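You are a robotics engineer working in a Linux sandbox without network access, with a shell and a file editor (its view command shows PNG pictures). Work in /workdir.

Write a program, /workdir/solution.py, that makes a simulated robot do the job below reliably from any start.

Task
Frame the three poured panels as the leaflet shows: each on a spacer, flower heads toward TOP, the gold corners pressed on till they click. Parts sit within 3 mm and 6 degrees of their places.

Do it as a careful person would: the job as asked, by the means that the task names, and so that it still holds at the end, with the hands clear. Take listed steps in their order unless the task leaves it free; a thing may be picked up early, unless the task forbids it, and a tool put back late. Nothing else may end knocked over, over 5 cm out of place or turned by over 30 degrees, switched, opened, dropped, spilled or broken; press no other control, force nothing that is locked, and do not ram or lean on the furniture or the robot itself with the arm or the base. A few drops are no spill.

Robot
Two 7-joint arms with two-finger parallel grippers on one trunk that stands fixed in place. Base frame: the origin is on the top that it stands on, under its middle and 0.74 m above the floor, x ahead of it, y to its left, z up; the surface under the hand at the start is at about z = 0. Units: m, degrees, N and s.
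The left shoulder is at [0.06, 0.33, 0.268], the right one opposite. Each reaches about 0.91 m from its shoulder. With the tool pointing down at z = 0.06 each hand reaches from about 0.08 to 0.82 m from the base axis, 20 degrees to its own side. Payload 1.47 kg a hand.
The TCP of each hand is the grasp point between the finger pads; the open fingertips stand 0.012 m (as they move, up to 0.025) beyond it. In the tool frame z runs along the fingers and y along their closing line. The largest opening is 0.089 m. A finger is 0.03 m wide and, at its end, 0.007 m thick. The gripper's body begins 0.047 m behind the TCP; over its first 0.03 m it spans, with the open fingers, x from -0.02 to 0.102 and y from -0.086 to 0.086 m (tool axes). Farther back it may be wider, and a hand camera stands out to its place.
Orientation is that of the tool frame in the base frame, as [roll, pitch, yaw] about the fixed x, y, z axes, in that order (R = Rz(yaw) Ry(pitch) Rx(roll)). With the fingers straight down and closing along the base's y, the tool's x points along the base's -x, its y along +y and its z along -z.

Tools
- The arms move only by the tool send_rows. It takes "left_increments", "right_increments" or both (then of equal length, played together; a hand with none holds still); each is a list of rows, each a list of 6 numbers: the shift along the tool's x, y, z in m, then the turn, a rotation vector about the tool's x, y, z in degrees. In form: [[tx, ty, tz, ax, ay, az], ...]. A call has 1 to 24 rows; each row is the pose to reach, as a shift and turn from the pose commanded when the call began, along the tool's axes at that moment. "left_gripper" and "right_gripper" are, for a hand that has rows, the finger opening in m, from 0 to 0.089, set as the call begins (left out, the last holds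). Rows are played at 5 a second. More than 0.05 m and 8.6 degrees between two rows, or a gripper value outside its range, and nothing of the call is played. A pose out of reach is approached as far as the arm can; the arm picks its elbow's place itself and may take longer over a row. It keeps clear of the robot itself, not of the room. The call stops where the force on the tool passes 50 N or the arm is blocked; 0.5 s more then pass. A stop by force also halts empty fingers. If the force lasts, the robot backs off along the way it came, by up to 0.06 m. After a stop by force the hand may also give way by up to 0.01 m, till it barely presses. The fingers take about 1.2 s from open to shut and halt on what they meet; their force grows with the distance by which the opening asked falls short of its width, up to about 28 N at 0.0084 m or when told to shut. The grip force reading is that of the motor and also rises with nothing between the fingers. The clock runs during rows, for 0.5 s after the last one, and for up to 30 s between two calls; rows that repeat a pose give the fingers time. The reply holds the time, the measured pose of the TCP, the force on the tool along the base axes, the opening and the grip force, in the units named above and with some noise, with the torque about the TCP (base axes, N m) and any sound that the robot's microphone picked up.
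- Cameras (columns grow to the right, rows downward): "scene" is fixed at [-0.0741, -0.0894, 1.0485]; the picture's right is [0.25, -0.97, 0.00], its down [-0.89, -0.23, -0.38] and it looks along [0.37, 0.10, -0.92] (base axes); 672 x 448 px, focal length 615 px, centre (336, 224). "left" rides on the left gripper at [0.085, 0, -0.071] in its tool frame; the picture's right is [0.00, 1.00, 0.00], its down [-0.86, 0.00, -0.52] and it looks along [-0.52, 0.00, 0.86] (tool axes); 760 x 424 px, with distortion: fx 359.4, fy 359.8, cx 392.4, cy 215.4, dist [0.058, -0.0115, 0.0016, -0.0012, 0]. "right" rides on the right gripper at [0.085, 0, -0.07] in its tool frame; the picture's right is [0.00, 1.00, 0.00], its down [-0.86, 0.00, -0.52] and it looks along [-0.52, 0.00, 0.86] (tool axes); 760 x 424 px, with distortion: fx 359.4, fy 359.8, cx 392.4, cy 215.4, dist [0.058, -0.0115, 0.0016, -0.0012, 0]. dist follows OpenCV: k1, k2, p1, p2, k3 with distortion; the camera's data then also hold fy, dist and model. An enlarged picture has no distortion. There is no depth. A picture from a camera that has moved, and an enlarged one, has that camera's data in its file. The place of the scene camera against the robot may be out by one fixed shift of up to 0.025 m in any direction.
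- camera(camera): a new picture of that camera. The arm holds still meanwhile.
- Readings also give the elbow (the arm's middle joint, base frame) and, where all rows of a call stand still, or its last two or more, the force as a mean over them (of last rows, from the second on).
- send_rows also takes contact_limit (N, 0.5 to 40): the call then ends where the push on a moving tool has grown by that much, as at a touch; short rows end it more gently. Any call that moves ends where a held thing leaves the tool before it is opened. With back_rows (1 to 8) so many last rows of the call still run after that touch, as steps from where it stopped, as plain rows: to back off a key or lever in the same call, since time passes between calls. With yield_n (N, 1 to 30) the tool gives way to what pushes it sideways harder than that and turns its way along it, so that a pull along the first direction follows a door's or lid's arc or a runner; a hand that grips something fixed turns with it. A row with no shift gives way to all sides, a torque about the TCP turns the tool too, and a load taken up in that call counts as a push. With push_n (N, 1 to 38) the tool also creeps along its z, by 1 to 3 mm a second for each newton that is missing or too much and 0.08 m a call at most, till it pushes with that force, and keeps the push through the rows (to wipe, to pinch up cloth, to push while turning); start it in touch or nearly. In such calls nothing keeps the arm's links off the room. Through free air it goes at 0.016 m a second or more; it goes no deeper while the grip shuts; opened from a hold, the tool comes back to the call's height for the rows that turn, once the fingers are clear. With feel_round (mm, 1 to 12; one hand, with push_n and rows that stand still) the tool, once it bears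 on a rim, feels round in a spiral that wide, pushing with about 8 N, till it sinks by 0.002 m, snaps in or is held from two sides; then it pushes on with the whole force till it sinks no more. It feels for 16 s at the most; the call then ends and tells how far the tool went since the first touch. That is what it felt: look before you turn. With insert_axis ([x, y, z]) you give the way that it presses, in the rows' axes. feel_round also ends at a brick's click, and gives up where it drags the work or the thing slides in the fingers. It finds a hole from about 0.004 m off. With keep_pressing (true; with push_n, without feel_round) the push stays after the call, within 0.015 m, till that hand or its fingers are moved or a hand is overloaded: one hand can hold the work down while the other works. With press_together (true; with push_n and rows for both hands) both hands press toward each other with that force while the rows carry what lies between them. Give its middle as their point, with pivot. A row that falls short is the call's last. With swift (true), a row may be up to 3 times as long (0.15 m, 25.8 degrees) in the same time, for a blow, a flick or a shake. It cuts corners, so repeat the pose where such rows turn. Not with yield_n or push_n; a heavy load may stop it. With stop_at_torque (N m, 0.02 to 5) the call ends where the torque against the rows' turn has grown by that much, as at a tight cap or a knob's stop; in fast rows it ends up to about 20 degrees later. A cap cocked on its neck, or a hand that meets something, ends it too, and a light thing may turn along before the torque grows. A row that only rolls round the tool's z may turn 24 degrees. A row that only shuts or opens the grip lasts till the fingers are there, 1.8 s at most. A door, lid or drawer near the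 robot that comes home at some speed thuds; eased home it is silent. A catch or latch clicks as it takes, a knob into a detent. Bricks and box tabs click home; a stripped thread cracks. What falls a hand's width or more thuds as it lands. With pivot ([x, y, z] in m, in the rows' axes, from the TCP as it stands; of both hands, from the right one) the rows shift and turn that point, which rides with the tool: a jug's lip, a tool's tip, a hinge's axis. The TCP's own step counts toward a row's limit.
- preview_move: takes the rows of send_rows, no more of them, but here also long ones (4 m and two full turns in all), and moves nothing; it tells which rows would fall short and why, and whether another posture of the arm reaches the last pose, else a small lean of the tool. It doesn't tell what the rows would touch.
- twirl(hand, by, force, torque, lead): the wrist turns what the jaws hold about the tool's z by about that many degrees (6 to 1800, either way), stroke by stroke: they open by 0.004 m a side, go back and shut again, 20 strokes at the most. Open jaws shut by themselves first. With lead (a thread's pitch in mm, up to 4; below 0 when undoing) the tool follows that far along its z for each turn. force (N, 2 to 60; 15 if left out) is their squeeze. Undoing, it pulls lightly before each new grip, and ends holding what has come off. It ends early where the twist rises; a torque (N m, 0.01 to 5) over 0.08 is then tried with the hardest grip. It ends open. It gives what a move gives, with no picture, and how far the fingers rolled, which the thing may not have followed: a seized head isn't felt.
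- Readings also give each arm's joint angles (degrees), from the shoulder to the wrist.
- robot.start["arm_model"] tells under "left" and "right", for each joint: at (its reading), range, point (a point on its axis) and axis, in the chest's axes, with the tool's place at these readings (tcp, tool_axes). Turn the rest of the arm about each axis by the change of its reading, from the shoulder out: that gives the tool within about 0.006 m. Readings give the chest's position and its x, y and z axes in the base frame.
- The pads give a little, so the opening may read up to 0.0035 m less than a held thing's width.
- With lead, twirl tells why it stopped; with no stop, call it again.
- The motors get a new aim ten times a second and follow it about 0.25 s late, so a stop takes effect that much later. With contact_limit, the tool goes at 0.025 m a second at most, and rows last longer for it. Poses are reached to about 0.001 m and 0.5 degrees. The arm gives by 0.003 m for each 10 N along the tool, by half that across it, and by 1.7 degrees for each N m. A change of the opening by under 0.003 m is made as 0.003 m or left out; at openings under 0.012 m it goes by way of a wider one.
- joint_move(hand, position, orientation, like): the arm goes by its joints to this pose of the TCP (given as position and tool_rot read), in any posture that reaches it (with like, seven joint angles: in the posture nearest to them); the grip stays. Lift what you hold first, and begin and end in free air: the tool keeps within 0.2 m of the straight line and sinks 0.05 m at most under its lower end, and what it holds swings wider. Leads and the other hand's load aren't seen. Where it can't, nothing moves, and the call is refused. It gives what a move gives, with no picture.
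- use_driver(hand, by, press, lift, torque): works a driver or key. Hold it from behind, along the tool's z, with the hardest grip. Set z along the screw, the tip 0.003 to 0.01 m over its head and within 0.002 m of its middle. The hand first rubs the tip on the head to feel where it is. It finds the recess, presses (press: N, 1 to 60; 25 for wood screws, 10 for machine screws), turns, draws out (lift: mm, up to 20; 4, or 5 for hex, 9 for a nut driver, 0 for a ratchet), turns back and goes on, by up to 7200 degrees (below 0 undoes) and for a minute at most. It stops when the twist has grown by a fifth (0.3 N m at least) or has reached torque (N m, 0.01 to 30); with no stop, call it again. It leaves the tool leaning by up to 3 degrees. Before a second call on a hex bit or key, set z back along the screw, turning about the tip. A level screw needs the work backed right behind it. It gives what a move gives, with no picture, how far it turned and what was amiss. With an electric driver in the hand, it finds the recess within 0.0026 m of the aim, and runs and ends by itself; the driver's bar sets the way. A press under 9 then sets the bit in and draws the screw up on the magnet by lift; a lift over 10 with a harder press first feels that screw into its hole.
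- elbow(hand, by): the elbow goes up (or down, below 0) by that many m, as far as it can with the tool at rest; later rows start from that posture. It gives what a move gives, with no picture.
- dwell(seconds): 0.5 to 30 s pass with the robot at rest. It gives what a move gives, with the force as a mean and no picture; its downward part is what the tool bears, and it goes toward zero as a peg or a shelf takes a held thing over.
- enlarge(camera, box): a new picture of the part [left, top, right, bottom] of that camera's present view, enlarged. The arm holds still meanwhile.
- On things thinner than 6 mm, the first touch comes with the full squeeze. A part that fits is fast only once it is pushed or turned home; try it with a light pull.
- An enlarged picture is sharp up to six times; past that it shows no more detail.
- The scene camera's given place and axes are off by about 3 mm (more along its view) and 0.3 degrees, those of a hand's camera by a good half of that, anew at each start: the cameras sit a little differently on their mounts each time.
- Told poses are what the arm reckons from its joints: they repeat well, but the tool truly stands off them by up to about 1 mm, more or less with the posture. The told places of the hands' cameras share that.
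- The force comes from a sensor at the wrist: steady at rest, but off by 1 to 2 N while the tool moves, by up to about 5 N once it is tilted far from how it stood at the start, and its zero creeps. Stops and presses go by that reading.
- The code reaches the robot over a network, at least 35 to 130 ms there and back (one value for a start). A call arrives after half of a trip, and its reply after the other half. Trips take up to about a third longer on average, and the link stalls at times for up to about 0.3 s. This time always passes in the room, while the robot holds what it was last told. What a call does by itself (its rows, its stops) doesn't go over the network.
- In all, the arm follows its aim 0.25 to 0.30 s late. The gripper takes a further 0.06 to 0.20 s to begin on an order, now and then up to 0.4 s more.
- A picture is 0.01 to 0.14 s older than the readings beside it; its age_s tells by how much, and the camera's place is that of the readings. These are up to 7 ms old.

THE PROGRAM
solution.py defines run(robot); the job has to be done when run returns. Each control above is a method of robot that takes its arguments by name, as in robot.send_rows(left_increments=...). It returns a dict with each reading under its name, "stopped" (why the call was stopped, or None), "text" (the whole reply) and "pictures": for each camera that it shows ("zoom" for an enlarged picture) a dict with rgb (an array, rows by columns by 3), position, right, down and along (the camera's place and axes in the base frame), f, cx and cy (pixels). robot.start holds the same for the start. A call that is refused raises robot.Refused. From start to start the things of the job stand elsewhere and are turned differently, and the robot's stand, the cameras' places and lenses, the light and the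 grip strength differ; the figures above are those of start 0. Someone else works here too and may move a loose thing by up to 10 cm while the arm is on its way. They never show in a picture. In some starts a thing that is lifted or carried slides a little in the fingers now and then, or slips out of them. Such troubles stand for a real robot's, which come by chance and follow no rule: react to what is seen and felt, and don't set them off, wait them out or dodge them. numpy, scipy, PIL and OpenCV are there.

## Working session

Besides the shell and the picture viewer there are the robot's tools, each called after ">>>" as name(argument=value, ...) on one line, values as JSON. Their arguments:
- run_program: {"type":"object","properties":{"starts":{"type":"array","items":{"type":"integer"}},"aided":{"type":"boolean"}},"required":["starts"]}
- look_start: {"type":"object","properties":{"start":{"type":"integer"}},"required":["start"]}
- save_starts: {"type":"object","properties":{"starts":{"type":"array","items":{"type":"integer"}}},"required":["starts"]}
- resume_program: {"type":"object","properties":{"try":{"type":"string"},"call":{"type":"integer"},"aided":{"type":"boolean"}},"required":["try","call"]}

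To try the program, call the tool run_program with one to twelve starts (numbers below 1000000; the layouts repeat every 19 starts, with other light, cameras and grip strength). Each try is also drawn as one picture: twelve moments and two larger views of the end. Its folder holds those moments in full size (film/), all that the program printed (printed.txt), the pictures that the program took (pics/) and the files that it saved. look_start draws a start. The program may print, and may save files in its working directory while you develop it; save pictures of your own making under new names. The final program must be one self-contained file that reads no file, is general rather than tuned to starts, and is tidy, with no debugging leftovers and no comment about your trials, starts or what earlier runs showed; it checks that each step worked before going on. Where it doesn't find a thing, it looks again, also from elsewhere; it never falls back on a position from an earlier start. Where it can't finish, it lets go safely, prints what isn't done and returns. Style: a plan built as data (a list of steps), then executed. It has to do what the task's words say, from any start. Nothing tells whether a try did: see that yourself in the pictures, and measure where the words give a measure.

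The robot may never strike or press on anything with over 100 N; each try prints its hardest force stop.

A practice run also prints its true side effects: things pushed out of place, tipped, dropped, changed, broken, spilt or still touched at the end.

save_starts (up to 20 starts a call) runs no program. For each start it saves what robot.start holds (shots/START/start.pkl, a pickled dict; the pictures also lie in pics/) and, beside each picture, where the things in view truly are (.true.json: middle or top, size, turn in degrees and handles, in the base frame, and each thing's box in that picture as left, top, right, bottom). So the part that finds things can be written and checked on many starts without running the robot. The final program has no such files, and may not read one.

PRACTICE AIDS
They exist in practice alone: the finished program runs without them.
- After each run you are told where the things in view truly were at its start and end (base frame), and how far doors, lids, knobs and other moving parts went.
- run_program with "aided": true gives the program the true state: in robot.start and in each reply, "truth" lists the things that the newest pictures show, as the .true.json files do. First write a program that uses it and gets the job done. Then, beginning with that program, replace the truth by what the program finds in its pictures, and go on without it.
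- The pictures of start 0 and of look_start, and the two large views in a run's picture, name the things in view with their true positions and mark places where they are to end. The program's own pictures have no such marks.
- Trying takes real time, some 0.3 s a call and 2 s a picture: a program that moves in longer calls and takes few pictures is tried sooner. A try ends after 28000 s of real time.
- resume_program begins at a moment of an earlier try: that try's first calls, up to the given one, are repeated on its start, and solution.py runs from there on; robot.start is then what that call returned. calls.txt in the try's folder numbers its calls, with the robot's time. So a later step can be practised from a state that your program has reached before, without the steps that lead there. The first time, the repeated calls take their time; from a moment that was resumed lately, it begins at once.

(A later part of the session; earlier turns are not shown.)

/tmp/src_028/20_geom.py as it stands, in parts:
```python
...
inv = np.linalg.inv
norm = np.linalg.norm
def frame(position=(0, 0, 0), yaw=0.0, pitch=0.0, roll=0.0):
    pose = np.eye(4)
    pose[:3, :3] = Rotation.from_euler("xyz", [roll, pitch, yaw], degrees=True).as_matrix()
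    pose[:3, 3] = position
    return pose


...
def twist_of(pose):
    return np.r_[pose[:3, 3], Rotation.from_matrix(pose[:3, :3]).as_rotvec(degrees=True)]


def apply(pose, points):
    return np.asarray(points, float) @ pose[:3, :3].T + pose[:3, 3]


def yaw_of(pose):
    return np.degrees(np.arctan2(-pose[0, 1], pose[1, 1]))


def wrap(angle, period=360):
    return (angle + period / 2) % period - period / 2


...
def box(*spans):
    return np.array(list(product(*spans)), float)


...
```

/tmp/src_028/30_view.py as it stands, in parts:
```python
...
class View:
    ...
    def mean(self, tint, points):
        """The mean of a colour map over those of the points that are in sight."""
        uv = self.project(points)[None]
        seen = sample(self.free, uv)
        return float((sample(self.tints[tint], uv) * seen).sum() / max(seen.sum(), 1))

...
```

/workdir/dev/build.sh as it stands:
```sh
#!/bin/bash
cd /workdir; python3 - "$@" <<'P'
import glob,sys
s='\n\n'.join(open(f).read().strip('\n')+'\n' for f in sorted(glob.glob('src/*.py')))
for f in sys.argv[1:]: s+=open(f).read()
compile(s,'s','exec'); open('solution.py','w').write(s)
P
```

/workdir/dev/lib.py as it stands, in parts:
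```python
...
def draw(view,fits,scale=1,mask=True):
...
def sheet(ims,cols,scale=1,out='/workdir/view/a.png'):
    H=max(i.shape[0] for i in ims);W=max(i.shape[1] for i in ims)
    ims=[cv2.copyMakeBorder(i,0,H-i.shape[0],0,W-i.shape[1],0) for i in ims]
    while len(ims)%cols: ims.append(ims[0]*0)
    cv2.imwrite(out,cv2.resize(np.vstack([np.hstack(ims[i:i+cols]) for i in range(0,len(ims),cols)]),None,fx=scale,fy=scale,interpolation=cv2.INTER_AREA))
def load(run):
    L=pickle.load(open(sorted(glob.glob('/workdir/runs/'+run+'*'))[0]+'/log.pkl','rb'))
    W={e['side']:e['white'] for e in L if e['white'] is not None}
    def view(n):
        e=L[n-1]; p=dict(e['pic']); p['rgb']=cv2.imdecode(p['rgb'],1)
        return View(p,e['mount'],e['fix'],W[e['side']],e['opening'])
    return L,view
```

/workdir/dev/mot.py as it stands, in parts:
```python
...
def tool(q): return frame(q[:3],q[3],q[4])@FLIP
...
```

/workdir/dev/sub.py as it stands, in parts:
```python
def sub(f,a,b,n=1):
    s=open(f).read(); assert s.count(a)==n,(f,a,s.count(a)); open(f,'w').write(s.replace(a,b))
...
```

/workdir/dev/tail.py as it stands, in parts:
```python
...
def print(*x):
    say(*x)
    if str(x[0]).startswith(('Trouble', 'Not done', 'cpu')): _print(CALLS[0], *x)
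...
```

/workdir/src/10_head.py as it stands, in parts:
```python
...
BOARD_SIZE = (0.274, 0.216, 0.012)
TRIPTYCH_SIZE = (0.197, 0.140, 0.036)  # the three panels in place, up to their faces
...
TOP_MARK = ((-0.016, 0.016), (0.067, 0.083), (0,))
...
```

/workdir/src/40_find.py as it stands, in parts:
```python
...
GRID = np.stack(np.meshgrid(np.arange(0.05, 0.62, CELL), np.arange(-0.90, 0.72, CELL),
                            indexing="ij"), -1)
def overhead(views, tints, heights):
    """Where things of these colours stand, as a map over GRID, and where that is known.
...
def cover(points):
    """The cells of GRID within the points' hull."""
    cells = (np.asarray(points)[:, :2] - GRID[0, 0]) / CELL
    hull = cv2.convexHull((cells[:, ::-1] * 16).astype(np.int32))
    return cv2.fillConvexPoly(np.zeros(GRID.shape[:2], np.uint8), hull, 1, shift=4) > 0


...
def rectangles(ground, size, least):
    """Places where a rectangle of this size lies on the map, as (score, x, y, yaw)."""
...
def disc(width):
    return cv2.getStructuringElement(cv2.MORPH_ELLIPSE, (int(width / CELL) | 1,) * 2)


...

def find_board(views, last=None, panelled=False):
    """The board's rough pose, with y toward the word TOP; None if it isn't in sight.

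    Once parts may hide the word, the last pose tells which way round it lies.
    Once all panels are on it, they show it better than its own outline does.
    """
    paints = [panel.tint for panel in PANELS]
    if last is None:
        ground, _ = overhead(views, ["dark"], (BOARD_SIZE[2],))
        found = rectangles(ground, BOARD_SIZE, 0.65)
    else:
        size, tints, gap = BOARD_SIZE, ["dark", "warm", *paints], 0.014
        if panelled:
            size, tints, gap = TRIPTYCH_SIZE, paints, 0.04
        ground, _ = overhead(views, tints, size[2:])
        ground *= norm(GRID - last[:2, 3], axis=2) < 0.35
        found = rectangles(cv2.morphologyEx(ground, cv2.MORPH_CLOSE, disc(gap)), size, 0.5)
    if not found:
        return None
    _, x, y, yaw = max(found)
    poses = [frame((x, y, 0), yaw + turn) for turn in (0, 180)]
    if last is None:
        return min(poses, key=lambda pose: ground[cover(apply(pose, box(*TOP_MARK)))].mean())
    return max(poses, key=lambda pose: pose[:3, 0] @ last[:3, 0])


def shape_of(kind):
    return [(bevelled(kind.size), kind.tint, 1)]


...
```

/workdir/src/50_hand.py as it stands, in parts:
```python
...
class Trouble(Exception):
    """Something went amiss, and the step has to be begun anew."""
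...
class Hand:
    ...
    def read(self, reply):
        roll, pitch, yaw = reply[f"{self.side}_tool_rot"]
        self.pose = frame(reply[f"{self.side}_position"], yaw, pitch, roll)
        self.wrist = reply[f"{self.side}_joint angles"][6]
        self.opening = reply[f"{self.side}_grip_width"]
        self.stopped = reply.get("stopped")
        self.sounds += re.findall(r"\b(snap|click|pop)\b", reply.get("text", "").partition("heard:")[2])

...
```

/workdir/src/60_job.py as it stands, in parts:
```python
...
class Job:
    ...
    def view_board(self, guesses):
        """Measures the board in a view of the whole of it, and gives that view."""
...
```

```bash
cd /workdir; sed -n 351,700p src/60_job.py; cat dev/tail.py
```

```text
        return option.hand, option.stances[1]

    # ---- looking

    def survey(self):
        """Looks the whole table over for the board and the loose parts."""
        views, shift = [], next(self.survey_shifts)
        for hand in self.hands:
            self.clear_for(hand)
            stances = [stance_at(0.3, y, 0.26, 90 * hand.sign, 20) for y in SURVEY[hand.side]]
            pictures = [hand.picture() for stance in stances
                        if hand.travel(shifted(stance, *shift), WIDE_OPEN)]
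            if pictures and hand.white is None:
                hand.white = np.median([table_colour(p["rgb"]) for p in pictures], 0)
            views += [hand.view(picture) for picture in pictures]
        panelled = sum(step.kind in PANELS for step in self.put_in) == len(PANELS)
        board = find_board(views, self.board if self.put_in else None, panelled)
        if board is None:
            raise Trouble("the board isn't in sight")
        if self.uncalibrated:
            self.board = board
            while self.uncalibrated:
                self.calibrate(self.uncalibrated[-1])
                self.uncalibrated.pop()
        else:
            self.view_board([board, self.board])
        wanted = [step.kind.name for step in PLAN if step not in self.put_in]
        self.loose = find_parts(views, [kind for kind in KINDS if kind.name in wanted], self.placed)
        flat = [part.pose[:2, 3] for part in self.loose if part.kind in (SPACER, *PANELS)]
        if flat and self.spare_room is None:
            self.spare_room = (np.min(flat, 0) + np.max(flat, 0)) / 2
        note("survey", hand, self)

    def calibrate(self, hand):
        """Finds how the camera truly sits on the hand, from the board seen from three sides."""
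        self.clear_for(hand)
        middle = self.board[:2, 3]
        views = [hand.view() for turn in (-120, 0, 120)
                 if hand.travel(stance_at(*middle, 0.19, hand.outward(middle) + turn, 20))]
        fits = [fit_board(view, self.board, slack=(0.005, 0.005, 0.003, 0.3, 0.3, 2))
                for view in views]
        if None in fits:
            raise Trouble("the board's pegs don't show where they should")

        def moved(values):
            return self.board @ frame((*values[6:8], 0), values[8])

        def errors(values):
            for view in views:
                view.correct(nudge(values[:6]))
            return np.concatenate(
                [found.edges.errors(view, moved(values)) * np.sqrt(found.edges.weights)
                 for view, found in zip(views, fits)] + [values[:3] / 0.002, values[3:6] / 0.2])

        scale = [0.001] * 3 + [0.1] * 3 + [0.001, 0.001, 0.1]
        values = least_squares(errors, np.zeros(9), loss="soft_l1", f_scale=0.7, x_scale=scale).x
        hand.mount_fix, self.board = nudge(values[:6]), moved(values)
        note("calib", hand, values, fits)

    def view_board(self, guesses):
        """Measures the board in a view of the whole of it, and gives that view."""
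        middle, yaw = guesses[0][:2, 3], yaw_of(guesses[0])
        options = [Option(hand, (stance_at(*middle, 0.21, yaw + turn, 20),), 0)
                   for hand, turn in product(self.hands, (90, -90))]
        view = self.visit(options, WIDE_OPEN, "get above the board").hand.view()
        shapes = RIM_SHAPES + [(apply(inv(self.board) @ part.pose, bevelled(part.kind.size)),
                                part.kind.tint, 1) for part in self.placed]
        fits = [fit(view, shapes, guess, (0.01, 0.01, 0, 0, 0, 3), (16, 10, 6, 3)) for guess in guesses]
        note("whole", None, view, fits, self.board)
        self.board = max(fits, key=lambda found: found.count).pose
        self.follow_board(view)
        return view

    def follow_board(self, view, *hiding):
        """Brings the board's pose up to date from the pegs; False if they don't show as they should."""
        found = fit_board(view, self.board, [part.solid for part in (*self.placed, *hiding)])
        note("board", None, view, found, self.board)
        if found is not None:
            self.board = found.pose
        return found is not None

    def sight(self, hand, part, turn):
        """Brings what is known of a loose part up to date. A poor view is taken anew, from elsewhere."""
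        kinds = [kind for kind in KINDS if kind.tint == part.kind.tint]
        for _ in range(4):
            looker = self.look_at(part, hand, turn)
            view = looker.view()
            seen = [other for other in find_parts([view], kinds, self.placed)
                    if other.kind.name == part.kind.name]
            found, share = settle(view, min(seen, key=part.distance)) if seen else (part, 0)
            note("sight", looker, view, found, share)
            if share < 0.5:
                looker.failed.append(looker.stance)
                continue
            moved = part.distance(found)
            part.kind, part.pose = found.kind, found.pose
            if moved < 0.012:
                return
        raise Trouble(f"the {part.kind.name} isn't where it was")

    def sits(self, view, step):
        """Whether the view shows the step's part in its place, and the right way round."""
        kind, place = step.kind, self.place_of(step)
        endways = 0.002 * (kind not in MOULDINGS)  # their ends don't show against the corners
        found = fit(view, shape_of(kind), place, (endways, 0.002, 0, 0, 0, 2), (8, 5, 3, 3))
        error = inv(place) @ found.pose
        note("check", None, view, found, error, step)
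        if kind in PANELS and crown(view, place @ frame((0, 0, kind.size[2]))) < -CLEAR_LEAD:
            return False
        return found.share > 0.35 and norm(error[:2, 3]) < 0.005 and abs(yaw_of(error)) < 4

    # ---- choosing

    def ways(self, part, place):
        """The options for bringing a part to a place."""
        turns, shifts, leans = QUARTERS[::2], (0, 0.015, 0.03, 0.045), LEANS[:4]
        if part.kind.upright is CORNER:
            turns, shifts, leans = QUARTERS, (0,), LEANS
        others, options = self.others(part), []
        for values in product(self.hands, turns, turns, shifts, leans):
            way = Way(*values)
            if (way.first - way.second) % part.kind.symmetry == 0:
                held = way.held(part)
                stances = way.grasp(held), way.grasp(Part(held.kind, place @ frame(yaw=way.second)))
                drawback = (25 * way.shift + abs(way.lean) / 10 + (held.kind is CROSSWISE)
                            + 6 * ramp(way.room(part, others), 0.005, 0))
                options.append(Option(way.hand, stances, drawback, way))
        return options

    def choose(self, part, place):
        option = self.easiest(self.ways(part, place), f"bring the {part.kind.name} to its place")
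        note("way", option.hand, part.kind.name, *list(vars(option.plan).values())[1:], round(option.cost, 1))
        return option.plan

    def stage(self, part):
        """The hand and the place that suit best for standing a part up."""
        others, options = self.others(part) + [Part(FRAME, self.board)], []
        for offset, yaw in product(box((-0.03, 0, 0.03), (-0.03, 0, 0.03)), range(0, 360, 30)):
            place = frame((*self.spare_room + offset, TRAY_FLOOR), yaw)
            stances = overturning(part.kind, place)
            body = np.vstack([Part(part.kind, place).girdle]
                             + [apply(tool_pose(stance), BODY) for stance in stances])
            drawback = 10 * norm(offset) + 6 * ramp(min(other.gap(body) for other in others), 0.04, 0)
            options += [Option(hand, stances, drawback, place) for hand in self.hands]
        option = min(options, key=lambda option: option.cost)
        return option.hand, option.plan

    def pick_for(self, step):
        """The loose part that suits a step best. One that is half stood up comes first."""
        missing = sum(other.kind is step.kind and other not in self.put_in for other in PLAN)
        spares = [part for part in self.loose if part.kind.name == step.kind.name][:missing]
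        if not spares:
            raise Trouble(f"no {step.kind.name} is in sight")

        def cost(part):
            staged = (step.kind in (CORNER, *MOULDINGS)
                      and norm(part.pose[:2, 3] - self.spare_room) < 0.06)
            easiest = min(option.cost for option in self.ways(part, self.place_of(step)))
            return easiest + 20 * (part.kind is not step.kind) - 40 * staged

        return min(spares, key=cost)

    # ---- moving parts

    def make_room(self, way, part):
        """Drags a part clear of its neighbours, with the shut fingertips on its top."""
        others = self.others(part)
        hand, top = self.above(part, way.hand)

        def cost(shift):
            half, moved = (Part(part.kind, frame(shift * k) @ part.pose) for k in (0.5, 1))
            clash = min(other.gap(np.vstack([half.girdle, moved.girdle])) for other in others)
            return (6 * ramp(way.room(moved, others), 0.008, 0) + 10 * ramp(clash, 0, -0.003)
                    + 40 * norm(shift) + hand.strain(shifted(top, *shift)))

        shift = min((part.pose[:3, :3] @ frame(yaw=turn)[:3, 0] * (length, length, 0)
                     for length, turn in product((0.015, 0.03, 0.045), range(0, 360, 45))), key=cost)
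        hand.failed.append(shifted(top, *shift))
        hand.go(lifted(top, -0.006), 0.002, contact_limit=3)
        if hand.stopped:
            start = lifted(hand.stance, -0.001)
            hand.go(start)
            hand.go(shifted(start, *shift), 0.003, contact_limit=12)
            part.pose = frame((*(hand.pose[:2, 3] - start[:2]), 0)) @ part.pose
        note("drag", hand, shift * 1000, str(hand.stopped)[:20])
        hand.rise()

    def fetch(self, part, place):
        """Takes up a part for a place, and gives the way; None if something else has to come first."""
        kind, looked = part.kind, []
        way = self.choose(part, place)
        while way.hand not in looked:
            looked.append(way.hand)
            self.sight(way.hand, part, way.first)
            if part.kind is not kind:
                return None
            way = self.choose(part, place)
        held, room = way.held(part), way.room(part, self.others(part))
        if room < LEAST_ROOM:
            self.make_room(way, part)
            return None
        spread = np.clip(2 * room - 0.003, 0.005, 0.014)
        take(way.hand, held, way.grasp(held), held.kind.size[1] + spread)
        return way

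    def stand_up(self, part):
        """Brings a corner or a moulding to the spare room, and turns it over by a quarter."""
        hand, place = self.stage(part)

        def turn_to_stage():
            turn = wrap(yaw_of(place) - yaw_of(part.pose))
            rest = wrap(turn, part.kind.symmetry)
            there = abs(rest) < 15 and norm(part.pose[:2, 3] - place[:2, 3]) < 0.02
            return round(turn - rest) % 360 if there else None

        if turn_to_stage() is None:
            way = self.fetch(part, place)
            if way is None:
                return
            stance = way.hand.carrying(place @ frame(yaw=way.second))
            carry(way.hand, lifted(stance, 0.04))
            set_down(way.hand, stance)
            part.pose = place
        self.sight(hand, part, turn_to_stage())
        if part.kind is part.kind.upright or turn_to_stage() is None:
            return
        part.pose = frame((*part.pose[:2, 3], TRAY_FLOOR), yaw_of(part.pose) + turn_to_stage())
        self.clear_for(hand)
        try:
            (tip_over if part.kind.upright is CORNER else roll_over)(hand, part)
        except Trouble:
            hand.failed += overturning(part.kind, place)
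            raise

    def seat(self, hand, step, turn):
        """Puts the held part in, measuring it and its place anew before each attempt."""
        kind = step.kind
        inward = 0.025 * np.sign((step.x, step.y)) * (kind in MOULDINGS)  # so that its pegs show
        for _ in range(4):
            hover = self.board @ frame((*((step.x, step.y) - inward), HOVER), step.yaw + turn)
            carry(hand, hand.carrying(hover))
            view = hand.view()
            follow_load(hand, view)
            if not self.follow_board(view, Part(kind, view.tool @ hand.load.pose)):
                raise Trouble("the board isn't where it was")
            if insert(hand, self.place_of(step) @ frame(yaw=turn)):
                release(hand, 0.005)
                return
        hand.failed.append(hand.carrying(self.place_of(step) @ frame(yaw=turn)))
        raise Trouble(f"the {kind.name} won't go home")

    def bring(self, step):
        """Gets a part ready for a step and puts it in; gives the way that it was carried."""
        part = self.pick_for(step)
        for _ in range(8):
            if part.kind is not step.kind:
                self.stand_up(part)
            elif way := self.fetch(part, self.place_of(step)):
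                self.seat(way.hand, step, way.second)
                self.loose.remove(part)
                self.put_in.append(step)
                return way
        raise Trouble(f"the {step.kind.name} can't be got ready")

    def check(self, step, hand=None, turn=0, firm=True):
        """Looks at a part that has been put in, then presses it home and feels its height."""
        view = self.look_at(Part(step.kind, self.place_of(step)), hand, turn).view()
        self.follow_board(view)
        if self.sits(view, step):
            hand, top = self.above(Part(step.kind, self.place_of(step)), hand)
            height = press(hand, top, (18, 32) if firm and step.kind is CORNER else (5,))
            if -0.005 < height < 0.0025:
                self.done.append(step)
                return
        self.put_in.remove(step)
        raise Trouble(f"the {step.kind.name} doesn't sit in its place")

    def do(self, step):
        """Carries out one step of the plan, and checks it."""
        if step in self.put_in:
            self.check(step)
        else:
            way = self.bring(step)
            self.check(step, way.hand, way.second)

    def inspect(self):
        """Looks the finished frame over, and checks anew whatever is in doubt."""
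        view = self.view_board([self.board])
        popped = any("pop" in hand.sounds for hand in self.hands)
        doubtful = [step for step in self.in_sight
                    if not self.sits(view, step) or (popped and step.kind is CORNER)]
        for step in doubtful:
            self.done.remove(step)
            self.check(step, firm=popped)

    def let_go(self):
        """Puts back whatever is held, and lifts the hands."""
        for hand in self.hands:
            if hand.load is not None:
                hand.travel(lifted(hand.origin, 0.04))
                set_down(hand, hand.origin)
            hand.rise()


def run(robot):
    job = Job(robot)
    for hand in job.hands:
        x, y, _, heading = hand.stance[:4]
        hand.go(stance_at(min(x, 0.3), y, 0.22, heading))
    troubles, unsure = Counter(), True
    while max(troubles.values(), default=0) < TRIES:
        step = next((step for step in PLAN if step not in job.done), None)
        try:
            if unsure:
                job.survey()
            unsure = False
            if step is None:
                job.inspect()
                break
            job.do(step)
        except (Trouble, robot.Refused) as trouble:
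            print(f"Trouble: {trouble}.")
            job.let_go()
            troubles[step] += 1
            unsure = True
    for hand in job.hands:
        hand.park()
    for step in PLAN:
        if step not in job.done:
            print(f"Not done: the {step.kind.name} at ({step.x}, {step.y}) on the board.")


# ---- development hooks
import pickle, time
np.set_printoptions(precision=2, suppress=True, linewidth=200)
LOG = []; TRUTH = []; ROBOT = []
def near_truth(name, xy):
    T = [t for t in TRUTH if 'size' in t and all(w in t['name'] for w in name.split()) and 'tray' not in t['name']]
    return min(T, key=lambda t: norm(np.array(t['centre'][:2]) - xy)) if T else None
def against(name, pose, size, ref):
    c = apply(pose, (0, 0, size[2] / 2)); t = near_truth(name, c[:2])
    if t is None: return ''
    d = ref[:3, :3].T @ (c - t['centre']) * 1000
    return 'err %s yaw %.0f tilt %s z %s' % (d[:2].round(1), wrap(yaw_of(pose) - t['yaw'], 90), t['tilt'], t['foot_top_z'])
def dump(view, fits, tag):
    im = (np.clip(view.rgb, 0, 1) * 255).astype(np.uint8)[:, :, ::-1].copy()
    for f in fits:
        e = f.edges; er = e.errors(view, f.pose)
        for p, w, r in zip(view.project(apply(f.pose, e.points)), e.weights, er):
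            cv2.circle(im, tuple(p.round().astype(int)), 1, (0, 255, 0) if w > 0 and abs(r) < 1.5 else (0, 0, 255), -1)
    cv2.imwrite('d%03d_%s.jpg' % (len(LOG), tag), im)
def mm(t): return np.r_[t[:3] * 1000, t[3:]].round(1)
OUT = []
def say(*x):
    OUT.append(' '.join(map(str, x))); open('log.txt', 'a').write(OUT[-1] + '\n')
_print = print
def print(*x):
    say(*x)
    if str(x[0]).startswith(('Trouble', 'Not done', 'cpu')): _print(CALLS[0], *x)
def note(tag, hand, *a):
    p = lambda *x: say('%3d/%d %s %-6s' % (CALLS[0], len(LOG), hand.side[0].upper() if hand else ' ', tag), *x)
    F = lambda: np.array(REPLIES[-1][3][hand.side + '_ft_force']).round(0)
    if tag == 'calib': p(mm(a[0][:6]), np.array([f.share for f in a[1]]))
    elif tag == 'survey': p(a[0].board[:2, 3].round(3), round(yaw_of(a[0].board)), ' '.join('%s(%d,%d,%d)' % (q.kind.name[:3] + 'L' * (q.kind is LYING), *(q.pose[:2, 3] * 1000), yaw_of(q.pose)) for q in a[0].loose))
    elif tag == 'sight':
        k = a[1].kind
        p(k.name + ' L' * (k is LYING) + ' INV' * (k is INVERTED) + ' SIDE' * (k in SIDEWAYS.values()) + ' UP' * (k in UPTURNED.values()), (a[1].pose[:3, 3] * 1000).round(), '%.2f' % a[2], against(k.name, a[1].pose, k.size, hand.pose))
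    elif tag == 'grip': p('%.1f' % (hand.opening * 1000))
    elif tag == 'hover':
        view, held = a
        p(hand.load.kind.name[:6], mm(twist_of(inv(view.tool @ hand.load.pose) @ held.pose))[[0, 1, 2, 4, 5]], held.count, '%.2f' % held.share, against(hand.load.kind.name, held.pose, hand.load.kind.size, hand.pose).split(' z ')[0])
    elif tag == 'board': p(*((mm(twist_of(inv(a[2]) @ a[1].pose))[[0, 1, 5]], a[1].count, '%.2f' % a[1].share) if a[1] else ('NONE',)))
    elif tag == 'whole': p(*[(mm(twist_of(inv(a[2]) @ f.pose))[[0, 1, 5]].tolist(), f.count, round(f.share, 2)) for f in a[1]])
    elif tag in ('down', 'press', 'circle'):
        d = hand.pose[:3, 3] - a[0][:3]; p((d * 1000).round(1), 'lean %d' % round(a[0][4]), 'F', F(), REPLIES[-1][3]['text'].partition('heard:')[2][:30])
    elif tag == 'enter': p(mm(twist_of(inv(a[0]) @ hand.pose @ hand.load.pose)), 'F', F(), 'STOP' * bool(hand.stopped))
    elif tag == 'check':
        view, found, error, step = a
        p(step.kind.name[:6], mm(twist_of(error))[[0, 1, 5]], found.count, '%.2f' % found.share)
    elif tag in ('set', 'bump'): p((a[0] * 1000).round(1), *[str(x)[:40] for x in a[1:]])
    else: p(*a)
CALLS = [0]; REPLIES = []; STATES = {}
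class Spy:
    def __init__(s, r): s.r = r; s.start = r.start; s.Refused = r.Refused
    def __getattr__(s, n):
        f = getattr(s.r, n)
        def g(**k):
            CALLS[0] += 1
            try: r = f(**k)
            except s.r.Refused as e:
                print('    REFUSED', CALLS[0], n, k.get('hand'), np.array(k.get('position', [0])).round(2), np.array(k.get('orientation', [0])).round(), str(e)[:100]); raise
            REPLIES.append((CALLS[0], n, k, {a: b for a, b in r.items() if a != 'pictures'}, list(r.get('pictures') or {})))
            if n == 'camera':
                TRUTH[:] = r.get('truth') or []
                h = [h for h in HANDS if h.side == k['camera']][0]
                pic = dict(r['pictures'][k['camera']])
                LOG.append(dict(pic=pic, side=h.side, mount=h.mount, fix=h.mount_fix, white=h.white, opening=h.opening, truth=r.get('truth'), load=h.load and (h.load.kind.name, h.load.pose.copy())))
            if n == 'preview_move' and 'no clear' in r['text']: print('    preview', list(k)[0][:5], r['text'][:150].replace('\n', ' '))
            if n in ('send_rows', 'joint_move'):
                if r['stopped'] and 'as much as' not in r['stopped'] and 'feel_round' not in k: print('    STOP', CALLS[0], n, r['stopped'][:200])
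                if 'heard' in r['text'] and 'feel_round' not in k: print('    HEARD', CALLS[0], [l for l in r['text'].split('\n') if 'heard' in l])
            return r
        return g
HANDS = []
_init = Hand.__init__
def _hand(s, *a): _init(s, *a); HANDS.append(s)
Hand.__init__ = _hand
ALLK = [SPACER, *PANELS, CORNER, LYING, *MOULDINGS, INVERTED, CROSSWISE, *SIDEWAYS.values(), *UPTURNED.values()]
def freeze(job):
    return dict(board=job.board.tolist(), spare=job.spare_room.tolist(), done=[PLAN.index(s) for s in job.done], put=[PLAN.index(s) for s in job.put_in], loose=[(ALLK.index(p.kind), p.pose.tolist()) for p in job.loose],
                hands=[(h.mount_fix.tolist(), h.white.tolist(), h.mount.tolist(), h.aim.tolist()) for h in job.hands])
def thaw(robot, d):
    dummy = dict(right=[1, 0, 0], down=[0, 1, 0], along=[0, 0, 1], position=[0, 0, 0]); robot.start = dict(robot.start, pictures=dict(left=dummy, right=dummy))
    job = Job(robot); job.uncalibrated = []; job.board = np.array(d['board']); job.spare_room = np.array(d['spare']); job.done = [PLAN[i] for i in d['done']]; job.put_in = [PLAN[i] for i in d.get('put', d['done'])]
    job.loose = [Part(ALLK[k], np.array(p)) for k, p in d['loose']]
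    for h, v in zip(job.hands, d['hands']): h.mount_fix, h.white, h.mount, h.aim = map(np.array, v)
    return job
_do = Job.do
def do(job, step):
    STATES[CALLS[0]] = freeze(job); print('---- call', CALLS[0], 'step', PLAN.index(step), step.kind.name)
    return _do(job, step)
Job.do = do
_run = run
def run(robot):
    t0 = time.process_time()
    try: _run(Spy(robot))
    finally:
        for e in LOG: e['pic']['rgb'] = cv2.imencode('.png', e['pic']['rgb'])[1]
        pickle.dump(LOG, open('log.pkl', 'wb')); pickle.dump((REPLIES, STATES), open('calls.pkl', 'wb')); print('cpu %.0f calls %d pics %d' % (time.process_time() - t0, CALLS[0], len(LOG)))
```

```bash
cd /workdir; ls; ls runs | tail -15; ls dev; cat dev/lib.py; cat dev/sub.py; cat dev/show.sh; dev/show.sh 028_start70 'survey|whole|Trouble|----' | head -40
```

```text
dev
pics
runs
shots
solution.py
src
start0
view
025_start45
026_start45
027_start45
028_start57
028_start60
028_start61
028_start64
028_start66
028_start67
028_start69
028_start70
028_start71
028_start72
028_start74
028_start75
base.py
build.sh
calls.py
col.py
drops.py
final.py
layouts.py
lib.py
mont.py
mot.py
pegfit.py
recal.py
show.sh
slides.py
state.py
sub.py
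t1.py
t2.py
t3.py
t4.py
t5.py
t6.py
tail.py
track.py
util.py
x1.py
x2.py
x3.py
x4.py
xr.py
import glob,pickle,sys,time
for f in sorted(glob.glob('/workdir/src/*.py')): exec(compile(open(f).read(),f,'exec'))
np.set_printoptions(precision=2,suppress=True,linewidth=170)
def logs(pat='runs/01[01]_*'):
    for d in sorted(glob.glob('/workdir/'+pat)):
        L=pickle.load(open(d+'/log.pkl','rb'))
        for h in('left','right'):
            E=[e for e in L if e['hand']==h]
            W=np.median([table_colour(e['pic']['rgb']) for e in E if e['tag']=='survey'],0)
            M=inv(E[-1]['pose'])@camera_pose(E[-1]['pic'])
            for e in E: e['view']=View(e['pic'],M,np.eye(4),W,e['opening'])
        T={}
        for e in L:
            for t in e['truth']:
                if 'size' in t: T[(t['name'],round(t['centre'][0],2),round(t['centre'][1],2))]=t
        yield d.split('_')[-1],L,list(T.values())
def draw(view,fits,scale=1,mask=True):
    im=(np.clip(view.rgb,0,1)*255).astype(np.uint8)[:,:,::-1].copy()
    if mask:
        c,_=cv2.findContours((view.free<.5).astype(np.uint8),cv2.RETR_LIST,cv2.CHAIN_APPROX_NONE); cv2.drawContours(im,c,-1,(255,255,0),1)
    im=cv2.resize(im,None,fx=scale,fy=scale,interpolation=cv2.INTER_CUBIC)
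    for f in fits:
        e=f.edges; er=e.errors(view,f.pose)
        for p,w,r in zip(view.project(apply(f.pose,e.points)),e.weights,er):
            cv2.circle(im,tuple(((p+.5)*scale-.5).round().astype(int)),1 if scale>1 else 0,(0,255,0) if w>0 and abs(r)<1.5 else (0,0,255),-1)
    return im
def sheet(ims,cols,scale=1,out='/workdir/view/a.png'):
    H=max(i.shape[0] for i in ims);W=max(i.shape[1] for i in ims)
    ims=[cv2.copyMakeBorder(i,0,H-i.shape[0],0,W-i.shape[1],0) for i in ims]
    while len(ims)%cols: ims.append(ims[0]*0)
    cv2.imwrite(out,cv2.resize(np.vstack([np.hstack(ims[i:i+cols]) for i in range(0,len(ims),cols)]),None,fx=scale,fy=scale,interpolation=cv2.INTER_AREA))
def load(run):
    L=pickle.load(open(sorted(glob.glob('/workdir/runs/'+run+'*'))[0]+'/log.pkl','rb'))
    W={e['side']:e['white'] for e in L if e['white'] is not None}
    def view(n):
        e=L[n-1]; p=dict(e['pic']); p['rgb']=cv2.imdecode(p['rgb'],1)
        return View(p,e['mount'],e['fix'],W[e['side']],e['opening'])
    return L,view
def sub(f,a,b,n=1):
    s=open(f).read(); assert s.count(a)==n,(f,a,s.count(a)); open(f,'w').write(s.replace(a,b))
H,G,V,F,A,J=['/workdir/src/'+n for n in('10_head.py','20_geom.py','30_view.py','40_find.py','50_hand.py','60_job.py')]
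T='/workdir/dev/tail.py'
#!/bin/bash
# show.sh RUN [pattern]
for d in /workdir/runs/$1*; do echo "== ${d##*/}"; grep -E "${2:-Trouble|Not done|STOP |HEARD.*(pop|thud)|REFUSED|bump|grip|drag|Error|cpu|NONE}" $d/log.txt | cut -c1-${3:-170}; done
== 028_start70
 69/13 L survey [0.26 0.01] 90 lon(312,426,0) sho(312,282,0) spa(228,-293,0) spa(228,-377,0) pur(386,-291,0) blu(386,-377,0) sho(312,330,0) lon(312,378,0) spa(228,-207,0)
---- call 69 step 0 spacer
---- call 99 step 1 spacer
---- call 142 step 2 spacer
---- call 179 step 3 blue panel
---- call 212 step 4 teal panel
---- call 243 step 5 purple panel
---- call 274 step 6 corner
Trouble: the corner slipped out of the fingers.
340/41   whole  ([-0.0, -0.4, -0.0], 473, 0.75) ([-0.0, -0.4, -0.0], 473, 0.75)
340/41 L survey [0.26 0.01] 90 cor(358,-117,7) sho(312,330,0) lon(312,424,0) sho(312,282,0) lon(312,376,0) corL(322,234,83) cor(216,226,7) cor(278,226,7)
---- call 340 step 6 corner
---- call 372 step 7 corner
---- call 410 step 8 corner
---- call 454 step 9 corner
---- call 531 step 10 long moulding
Trouble: the long moulding slipped out of the fingers.
595/65   whole  ([-0.5, 0.7, -0.1], 510, 0.7) ([-0.5, 0.7, -0.1], 510, 0.7)
595/65 L survey [0.26 0.01] 90 lon(312,426,0) lon(318,380,0) sho(312,280,0) sho(312,328,0)
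---- call 595 step 10 long moulding
---- call 660 step 11 long moulding
---- call 696 step 12 short moulding
---- call 733 step 13 short moulding
Trouble: the short moulding doesn't sit in its place.
808/87   whole  ([-28.6, -7.0, -89.9], 130, 0.11) ([-0.2, 1.2, 0.0], 526, 0.45)
808/87 L survey [0.26 0.01] 90 sho(262,130,0)
---- call 808 step 13 short moulding
847/91   whole  ([-0.1, 1.2, 0.1], 498, 0.41)
```

```bash
cd /workdir; cat > /tmp/t.py <<'P'
exec(open('/workdir/dev/lib.py').read())
L,view=load('028_start70')
last=frame((0.26,0.01,0),90)
for rng in (range(34,41),range(58,65),range(80,87)):
    V=[view(n) for n in rng]
    print([ (L[n-1]['side'],view(n).tool[:3,3].round(2)) for n in rng])
    print(find_board(V,last,True), find_board(V,last,False))
V=[view(n) for n in range(34,41)]
g,_=overhead(V,['blue','teal','purple'],(0.036,))
im=cv2.cvtColor((g*255).astype(np.uint8),cv2.COLOR_GRAY2BGR)
ims=[draw(v,[],0.5,False) for v in V[2:7]]+[cv2.resize(im[:, 300:700],(380,212))]
sheet(ims,3)
P
rm -f view/a.png; python3 /tmp/t.py
```

```text
[('right', array([ 0.34, -0.66,  0.26])), ('right', array([ 0.34, -0.48,  0.26])), ('right', array([ 0.34, -0.3 ,  0.26])), ('right', array([ 0.34, -0.12,  0.26])), ('left', array([0.34, 0.53, 0.26])), ('left', array([0.34, 0.35, 0.26])), ('left', array([0.34, 0.17, 0.26]))]
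None [[ 0.   -1.    0.    0.26]
 [ 1.    0.    0.    0.01]
 [ 0.    0.    1.    0.  ]
 [ 0.    0.    0.    1.  ]]
[('right', array([ 0.27, -0.75,  0.26])), ('right', array([ 0.27, -0.57,  0.26])), ('right', array([ 0.27, -0.39,  0.26])), ('right', array([ 0.27, -0.21,  0.26])), ('left', array([0.27, 0.44, 0.26])), ('left', array([0.27, 0.26, 0.26])), ('left', array([0.27, 0.08, 0.26]))]
[[ 0.02 -1.    0.    0.26]
 [ 1.    0.02  0.    0.01]
 [ 0.    0.    1.    0.  ]
 [ 0.    0.    0.    1.  ]] [[ 0.   -1.    0.    0.26]
 [ 1.    0.    0.    0.01]
 [ 0.    0.    1.    0.  ]
 [ 0.    0.    0.    1.  ]]
[('right', array([ 0.3 , -0.71,  0.26])), ('right', array([ 0.3 , -0.52,  0.26])), ('right', array([ 0.3 , -0.35,  0.26])), ('right', array([ 0.3 , -0.17,  0.26])), ('left', array([0.3 , 0.48, 0.26])), ('left', array([0.3 , 0.3 , 0.26])), ('left', array([0.3 , 0.13, 0.26]))]
[[ 0.02 -1.    0.    0.26]
 [ 1.    0.02  0.    0.01]
 [ 0.    0.    1.    0.  ]
 [ 0.    0.    0.    1.  ]] [[ 1.    0.    0.    0.27]
 [ 0.    1.    0.   -0.02]
 [ 0.    0.    1.    0.  ]
 [ 0.    0.    0.    1.  ]]
```

View /workdir/view/a.png

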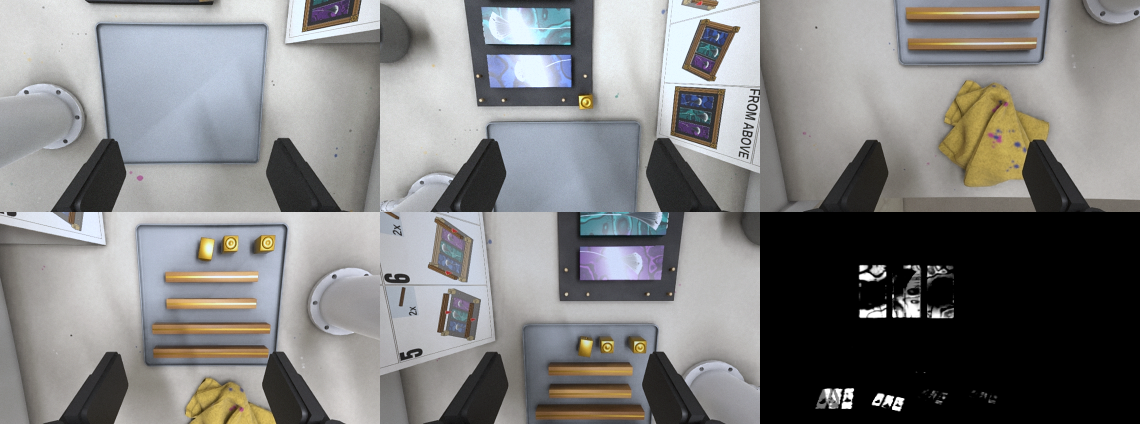

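```bash
cd /workdir; grep -h ' whole ' runs/02*/log.txt | cut -c1-150 | awk '{$1="";print}' | sort | uniq | head -70
```

```text
 whole ([-0.0, -0.4, -0.0], 473, 0.75) ([-0.0, -0.4, -0.0], 473, 0.75)
 whole ([-0.1, -0.8, 0.1], 620, 0.51)
 whole ([-0.1, 0.0, 0.2], 418, 0.98) ([-0.1, 0.0, 0.2], 418, 0.98)
 whole ([-0.1, 0.3, 0.2], 521, 0.93) ([-0.1, 0.3, 0.2], 521, 0.93)
 whole ([-0.1, 0.5, 0.1], 618, 0.5)
 whole ([-0.1, 1.2, 0.1], 498, 0.41)
 whole ([-0.2, -0.8, -0.1], 650, 0.54)
 whole ([-0.3, 0.2, 0.2], 334, 0.97) ([-0.3, 0.2, 0.2], 334, 0.97)
 whole ([-0.3, 0.3, -0.0], 674, 0.55)
 whole ([-0.4, -1.5, 0.1], 576, 0.48)
 whole ([-0.4, -1.5, 0.1], 652, 0.51)
 whole ([-0.5, -0.2, 0.1], 686, 0.55)
 whole ([-0.5, -0.6, -0.0], 566, 0.48)
 whole ([-0.5, 0.4, 0.1], 423, 0.57) ([-0.5, 0.4, 0.1], 424, 0.57)
 whole ([-0.5, 0.7, -0.1], 510, 0.7) ([-0.5, 0.7, -0.1], 510, 0.7)
 whole ([-0.6, -1.5, -0.0], 551, 0.74) ([-0.6, -1.5, -0.0], 551, 0.74)
 whole ([-0.6, 0.0, -0.0], 367, 0.87) ([-0.6, 0.0, -0.0], 367, 0.87)
 whole ([-0.6, 0.1, -0.1], 611, 0.49)
 whole ([-0.6, 0.9, -0.0], 612, 0.51)
 whole ([-0.7, -1.0, -0.1], 469, 0.79) ([-0.7, -1.0, -0.1], 469, 0.79)
 whole ([-0.8, -0.8, -0.1], 482, 0.86) ([-0.8, -0.8, -0.1], 482, 0.86)
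 whole ([-0.8, 0.6, -0.0], 598, 0.48)
 whole ([-0.9, 0.1, -0.0], 512, 0.75) ([-0.9, 0.1, -0.0], 511, 0.75)
 whole ([-0.9, 0.3, 0.1], 645, 0.54)
 whole ([-1.1, 0.0, -0.2], 536, 0.42)
 whole ([-1.2, 0.1, -0.2], 248, 1.0) ([-1.2, 0.1, -0.2], 248, 1.0)
 whole ([-1.4, -0.2, 0.0], 645, 0.54)
 whole ([-1.4, 0.1, 0.3], 507, 0.8) ([-1.4, 0.1, 0.3], 507, 0.8)
 whole ([-1.8, -0.1, 0.2], 245, 1.0) ([-1.8, -0.1, 0.2], 245, 1.0)
 whole ([-1.9, 0.3, -0.2], 521, 0.76) ([-1.9, 0.3, -0.2], 521, 0.76)
 whole ([-28.6, -7.0, -89.9], 130, 0.11) ([-0.2, 1.2, 0.0], 526, 0.45)
 whole ([0.0, -0.5, 0.3], 592, 0.48)
 whole ([0.0, 0.3, 0.1], 575, 0.66) ([0.0, 0.3, 0.1], 575, 0.66)
 whole ([0.0, 48.4, -0.1], 190, 0.17) ([-0.1, 0.3, -0.1], 536, 0.52)
 whole ([0.1, -0.1, 0.2], 648, 0.53)
 whole ([0.1, -2.0, -0.1], 649, 0.52)
 whole ([0.1, 0.2, 0.1], 412, 0.97) ([0.1, 0.2, 0.1], 412, 0.97)
 whole ([0.1, 0.4, 0.1], 529, 0.93) ([0.1, 0.4, 0.1], 529, 0.93)
 whole ([0.2, 47.9, -0.1], 184, 0.17) ([0.2, 0.8, 0.1], 524, 0.51)
 whole ([0.3, -0.2, 0.3], 534, 0.95) ([0.3, -0.2, 0.3], 534, 0.95)
 whole ([0.3, -1.6, -0.0], 618, 0.51)
 whole ([0.3, 0.2, 0.1], 523, 0.92) ([0.3, 0.2, 0.1], 523, 0.92)
 whole ([0.3, 46.6, 0.0], 188, 0.17) ([0.2, 0.2, 0.0], 523, 0.51)
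 whole ([0.4, 0.3, 0.1], 534, 0.94) ([0.4, 0.3, 0.1], 534, 0.94)
 whole ([0.4, 1.1, 0.4], 623, 0.5)
 whole ([0.4, 1.2, 0.1], 524, 0.92) ([0.4, 1.2, 0.1], 524, 0.92)
 whole ([0.5, 0.2, 0.1], 529, 0.93) ([0.5, 0.2, 0.1], 529, 0.93)
 whole ([0.5, 0.6, 0.0], 232, 0.94) ([0.5, 0.6, 0.0], 232, 0.94)
 whole ([0.6, 0.2, -0.2], 449, 0.87) ([0.6, 0.2, -0.2], 449, 0.87)
 whole ([0.6, 46.6, 0.1], 180, 0.16) ([0.6, 1.0, 0.1], 527, 0.52)
 whole ([0.6, 48.0, 0.2], 183, 0.17) ([0.6, 0.6, 0.1], 525, 0.51)
 whole ([0.7, -0.1, 0.2], 521, 0.92) ([0.7, -0.1, 0.2], 522, 0.93)
 whole ([0.8, 0.2, 0.2], 519, 0.92) ([0.8, 0.2, 0.2], 519, 0.92)
 whole ([0.8, 46.5, 0.0], 178, 0.16) ([0.7, 0.3, -0.0], 529, 0.52)
 whole ([0.8, 47.3, 0.0], 185, 0.17) ([0.7, 1.8, -0.0], 530, 0.52)
 whole ([1.0, 1.8, -0.1], 514, 0.71) ([1.0, 1.8, -0.1], 517, 0.71)
 whole ([1.1, 48.3, 0.2], 181, 0.17) ([1.1, 1.1, 0.1], 519, 0.5)
 whole ([1.2, 48.0, -0.1], 191, 0.17) ([1.0, 0.8, -0.1], 520, 0.51)
 whole ([1.6, 0.9, -0.2], 292, 0.87) ([1.6, 0.9, -0.2], 292, 0.87)
 whole ([1.9, 2.1, -0.0], 608, 0.5)
 whole ([2.1, 0.6, 0.1], 497, 0.56) ([2.1, 0.6, 0.1], 499, 0.56)
 whole ([2.1, 1.0, 0.0], 627, 0.52)
 whole ([28.3, 27.0, 89.6], 108, 0.09) ([0.9, -0.8, 0.2], 614, 0.56)
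```

```bash
cd /workdir; cat > /tmp/e.py <<'P'
exec(open('/workdir/dev/sub.py').read())
s=open(F).read()
a=s.index('def find_board(');b=s.index('def shape_of(')
s=s[:a]+'''def find_bare_board(views):
    """The board's rough pose, with y toward the word TOP, in a list that is empty if it doesn't show."""
    ground, _ = overhead(views, ["dark"], BOARD_SIZE[2:])
    return [min((frame((x, y, 0), yaw + turn) for turn in (0, 180)),
                key=lambda pose: ground[cover(apply(pose, box(*TOP_MARK)))].mean())
            for _, x, y, yaw in sorted(rectangles(ground, BOARD_SIZE, 0.65))[-1:]]


def find_board_again(views, last):
    """The rough poses that the panels and the board's outline suggest, the same way round as before."""
    paints, poses = [panel.tint for panel in PANELS], []
    for size, tints, gap in ((BOARD_SIZE, ["dark", "warm", *paints], 0.014),
                             (TRIPTYCH_SIZE, paints, 0.04)):
        ground, _ = overhead(views, tints, size[2:])
        ground *= norm(GRID - last[:2, 3], axis=2) < 0.2
        ground = cv2.morphologyEx(ground, cv2.MORPH_CLOSE, disc(gap))
        poses += [frame((x, y, 0), yaw_of(last) + wrap(yaw - yaw_of(last), 180))
                  for _, x, y, yaw in sorted(rectangles(ground, size, 0.5))[-1:]]
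    return poses


'''+s[b:]
s=s.replace("axis=2) < 0.2\n","axis=2) < 0.3\n")
open(F,'w').write(s)
sub(J,'''        panelled = sum(step.kind in PANELS for step in self.put_in) == len(PANELS)
        board = find_board(views, self.board if self.put_in else None, panelled)
        if board is None:
            raise Trouble("the board isn't in sight")
        if self.uncalibrated:
            self.board = board
''','''        guesses = find_board_again(views, self.board) if self.put_in else find_bare_board(views)
        if self.uncalibrated:
            if not guesses:
                raise Trouble("the board isn't in sight")
            self.board = guesses[0]
''')
sub(J,"self.view_board([board, self.board])","self.view_board([*guesses, self.board])")
sub(J,'''        self.board = max(fits, key=lambda found: found.count).pose
''','''        best = max(fits, key=lambda found: found.count)
        if best.share < 0.25:
            raise Trouble("the board isn't where it seemed to be")
        self.board = best.pose
''')
P
python3 /tmp/e.py; cat > /tmp/t.py <<'P'
exec(open('/workdir/dev/lib.py').read())
import re,os
for d in sorted(glob.glob('/workdir/runs/028_*'))+sorted(glob.glob('/workdir/runs/02[0-7]_*')):
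    if not os.path.exists(d+'/log.pkl'): continue
    try: L,view=load(d.split('/')[-1])
    except Exception as e: continue
    first=None
    for l in open(d+'/log.txt'):
        m=re.match(r' *(\d+)/(\d+) . survey \[ *(\S+) +(\S+) *\] (\S+)',l)
        if not m: continue
        n=int(m[2]); last=frame((float(m[3]),float(m[4]),0),float(m[5]))
        if n<=13: 
            if n==13:
                g=find_bare_board([view(k) for k in range(1,8)]); print(d[-11:],'bare',[(twist_of(inv(last)@p)*[1e3,1e3,0,0,0,1])[[0,1,5]].round().tolist() for p in g])
            continue
        g=find_board_again([view(k) for k in range(n-7,n)],last)
        print(d[-11:],n,[(twist_of(inv(last)@p)*[1e3,1e3,0,0,0,1])[[0,1,5]].round().tolist() for p in g])
P
timeout 550 python3 /tmp/t.py 2>&1 | head -70
```

```text
028_start57 bare [[-3.0, 1.0, -1.0]]
028_start60 bare [[2.0, -2.0, -0.0]]
028_start60 61 [[2.0, 0.0, -0.0], [2.0, 2.0, -0.0]]
028_start61 bare [[0.0, -2.0, -0.0]]
028_start61 52 [[0.0, -4.0, 2.0], [1.0, -6.0, 1.0]]
028_start64 bare [[-4.0, 0.0, -0.0]]
028_start64 28 [[-4.0, 0.0, -1.0]]
028_start64 38 [[-2.0, 0.0, -1.0]]
028_start66 bare [[2.0, -4.0, -0.0]]
028_start66 22 [[2.0, -4.0, -0.0]]
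028_start67 bare [[-4.0, 2.0, 0.0]]
028_start69 bare [[6.0, -4.0, -0.0]]
028_start70 bare [[2.0, -2.0, 0.0]]
028_start70 41 [[-4.0, -2.0, 0.0]]
028_start70 65 [[-2.0, -2.0, 0.0], [-2.0, -4.0, -1.0]]
028_start70 87 [[-34.0, -10.0, -90.0], [-4.0, -2.0, -1.0]]
028_start71 bare [[-6.0, 3.0, 1.0]]
028_start72 bare [[4.0, -6.0, 1.0]]
028_start72 23 [[4.0, -6.0, 1.0], [72.0, -207.0, 87.0]]
028_start72 36 [[2.0, -4.0, 1.0], [84.0, -223.0, 8.0]]
028_start74 bare [[2.0, -2.0, 0.0]]
028_start74 31 [[2.0, 0.0, 0.0]]
028_start75 bare [[0.0, 0.0, 0.0]]
020_start39 bare [[0.0, -4.0, -0.0]]
020_start39 34 [[0.0, -2.0, -0.0]]
020_start39 46 [[0.0, -2.0, -0.0], [-35.0, -15.0, 87.0]]
020_start40 bare [[6.0, -1.0, -0.0]]
020_start40 25 [[4.0, -1.0, -0.0]]
020_start40 62 [[4.0, -1.0, -0.0], [4.0, -1.0, 1.0]]
020_start40 83 [[2.0, -2.0, -0.0], [2.0, -2.0, 1.0]]
020_start43 bare [[-7.0, -3.0, 1.0]]
020_start43 46 [[-7.0, -3.0, 1.0], [-9.0, -3.0, 2.0]]
020_start44 bare [[0.0, 2.0, 1.0]]
020_start44 29 [[2.0, 1.0, -0.0], [-8.0, -265.0, 71.0]]
020_start45 bare [[-2.0, -2.0, -0.0]]
020_start45 72 [[-0.0, 42.0, 0.0], [2.0, 2.0, 1.0]]
020_start45 81 [[-0.0, 42.0, 0.0], [2.0, 2.0, 1.0]]
020_start45 90 [[-0.0, 42.0, 0.0], [4.0, 2.0, 1.0]]
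020_start45 99 [[-0.0, 42.0, 0.0], [2.0, 2.0, 1.0]]
020_start45 108 [[-0.0, 42.0, 0.0], [2.0, 2.0, 1.0]]
020_start45 117 [[32.0, 16.0, -90.0], [4.0, 2.0, 1.0]]
020_start45 126 [[-0.0, 42.0, 0.0], [2.0, 2.0, 1.0]]
020_start45 135 [[-0.0, 42.0, 0.0], [2.0, 2.0, 1.0]]
020_start45 144 [[-0.0, 42.0, 0.0], [2.0, 2.0, 1.0]]
020_start46 bare [[-6.0, 5.0, 0.0]]
020_start46 22 [[-4.0, 4.0, 0.0]]
020_start46 61 [[5.0, 6.0, 0.0], [5.0, 6.0, 1.0]]
020_start48 bare [[-3.0, 4.0, 0.0]]
020_start48 34 [[-3.0, 4.0, 0.0]]
020_start48 43 [[-5.0, -5.0, 0.0]]
020_start48 52 [[-3.0, 6.0, 0.0]]
020_start48 61 [[-3.0, 6.0, 0.0]]
020_start48 70 [[-1.0, 4.0, 0.0]]
020_start48 79 [[-3.0, 4.0, 0.0]]
020_start48 88 [[-3.0, 6.0, 0.0]]
020_start48 97 [[-3.0, 4.0, 0.0]]
020_start48 106 [[-1.0, 6.0, 0.0]]
020_start49 bare [[2.0, 4.0, -1.0]]
020_start50 bare [[-4.0, -4.0, -0.0]]
020_start54 bare [[3.0, -5.0, -0.0]]
020_start54 58 [[-0.0, -2.0, 0.0], [-2.0, -2.0, 0.0]]
020_start55 bare [[2.0, 0.0, 0.0]]
020_start56 bare [[-2.0, 0.0, 0.0]]
020_start56 64 [[2.0, -0.0, 0.0], [0.0, 0.0, 0.0]]
```

```bash
cd /workdir; dev/build.sh dev/tail.py; cp -r src /tmp/src_029
```

```text
(no output)
```

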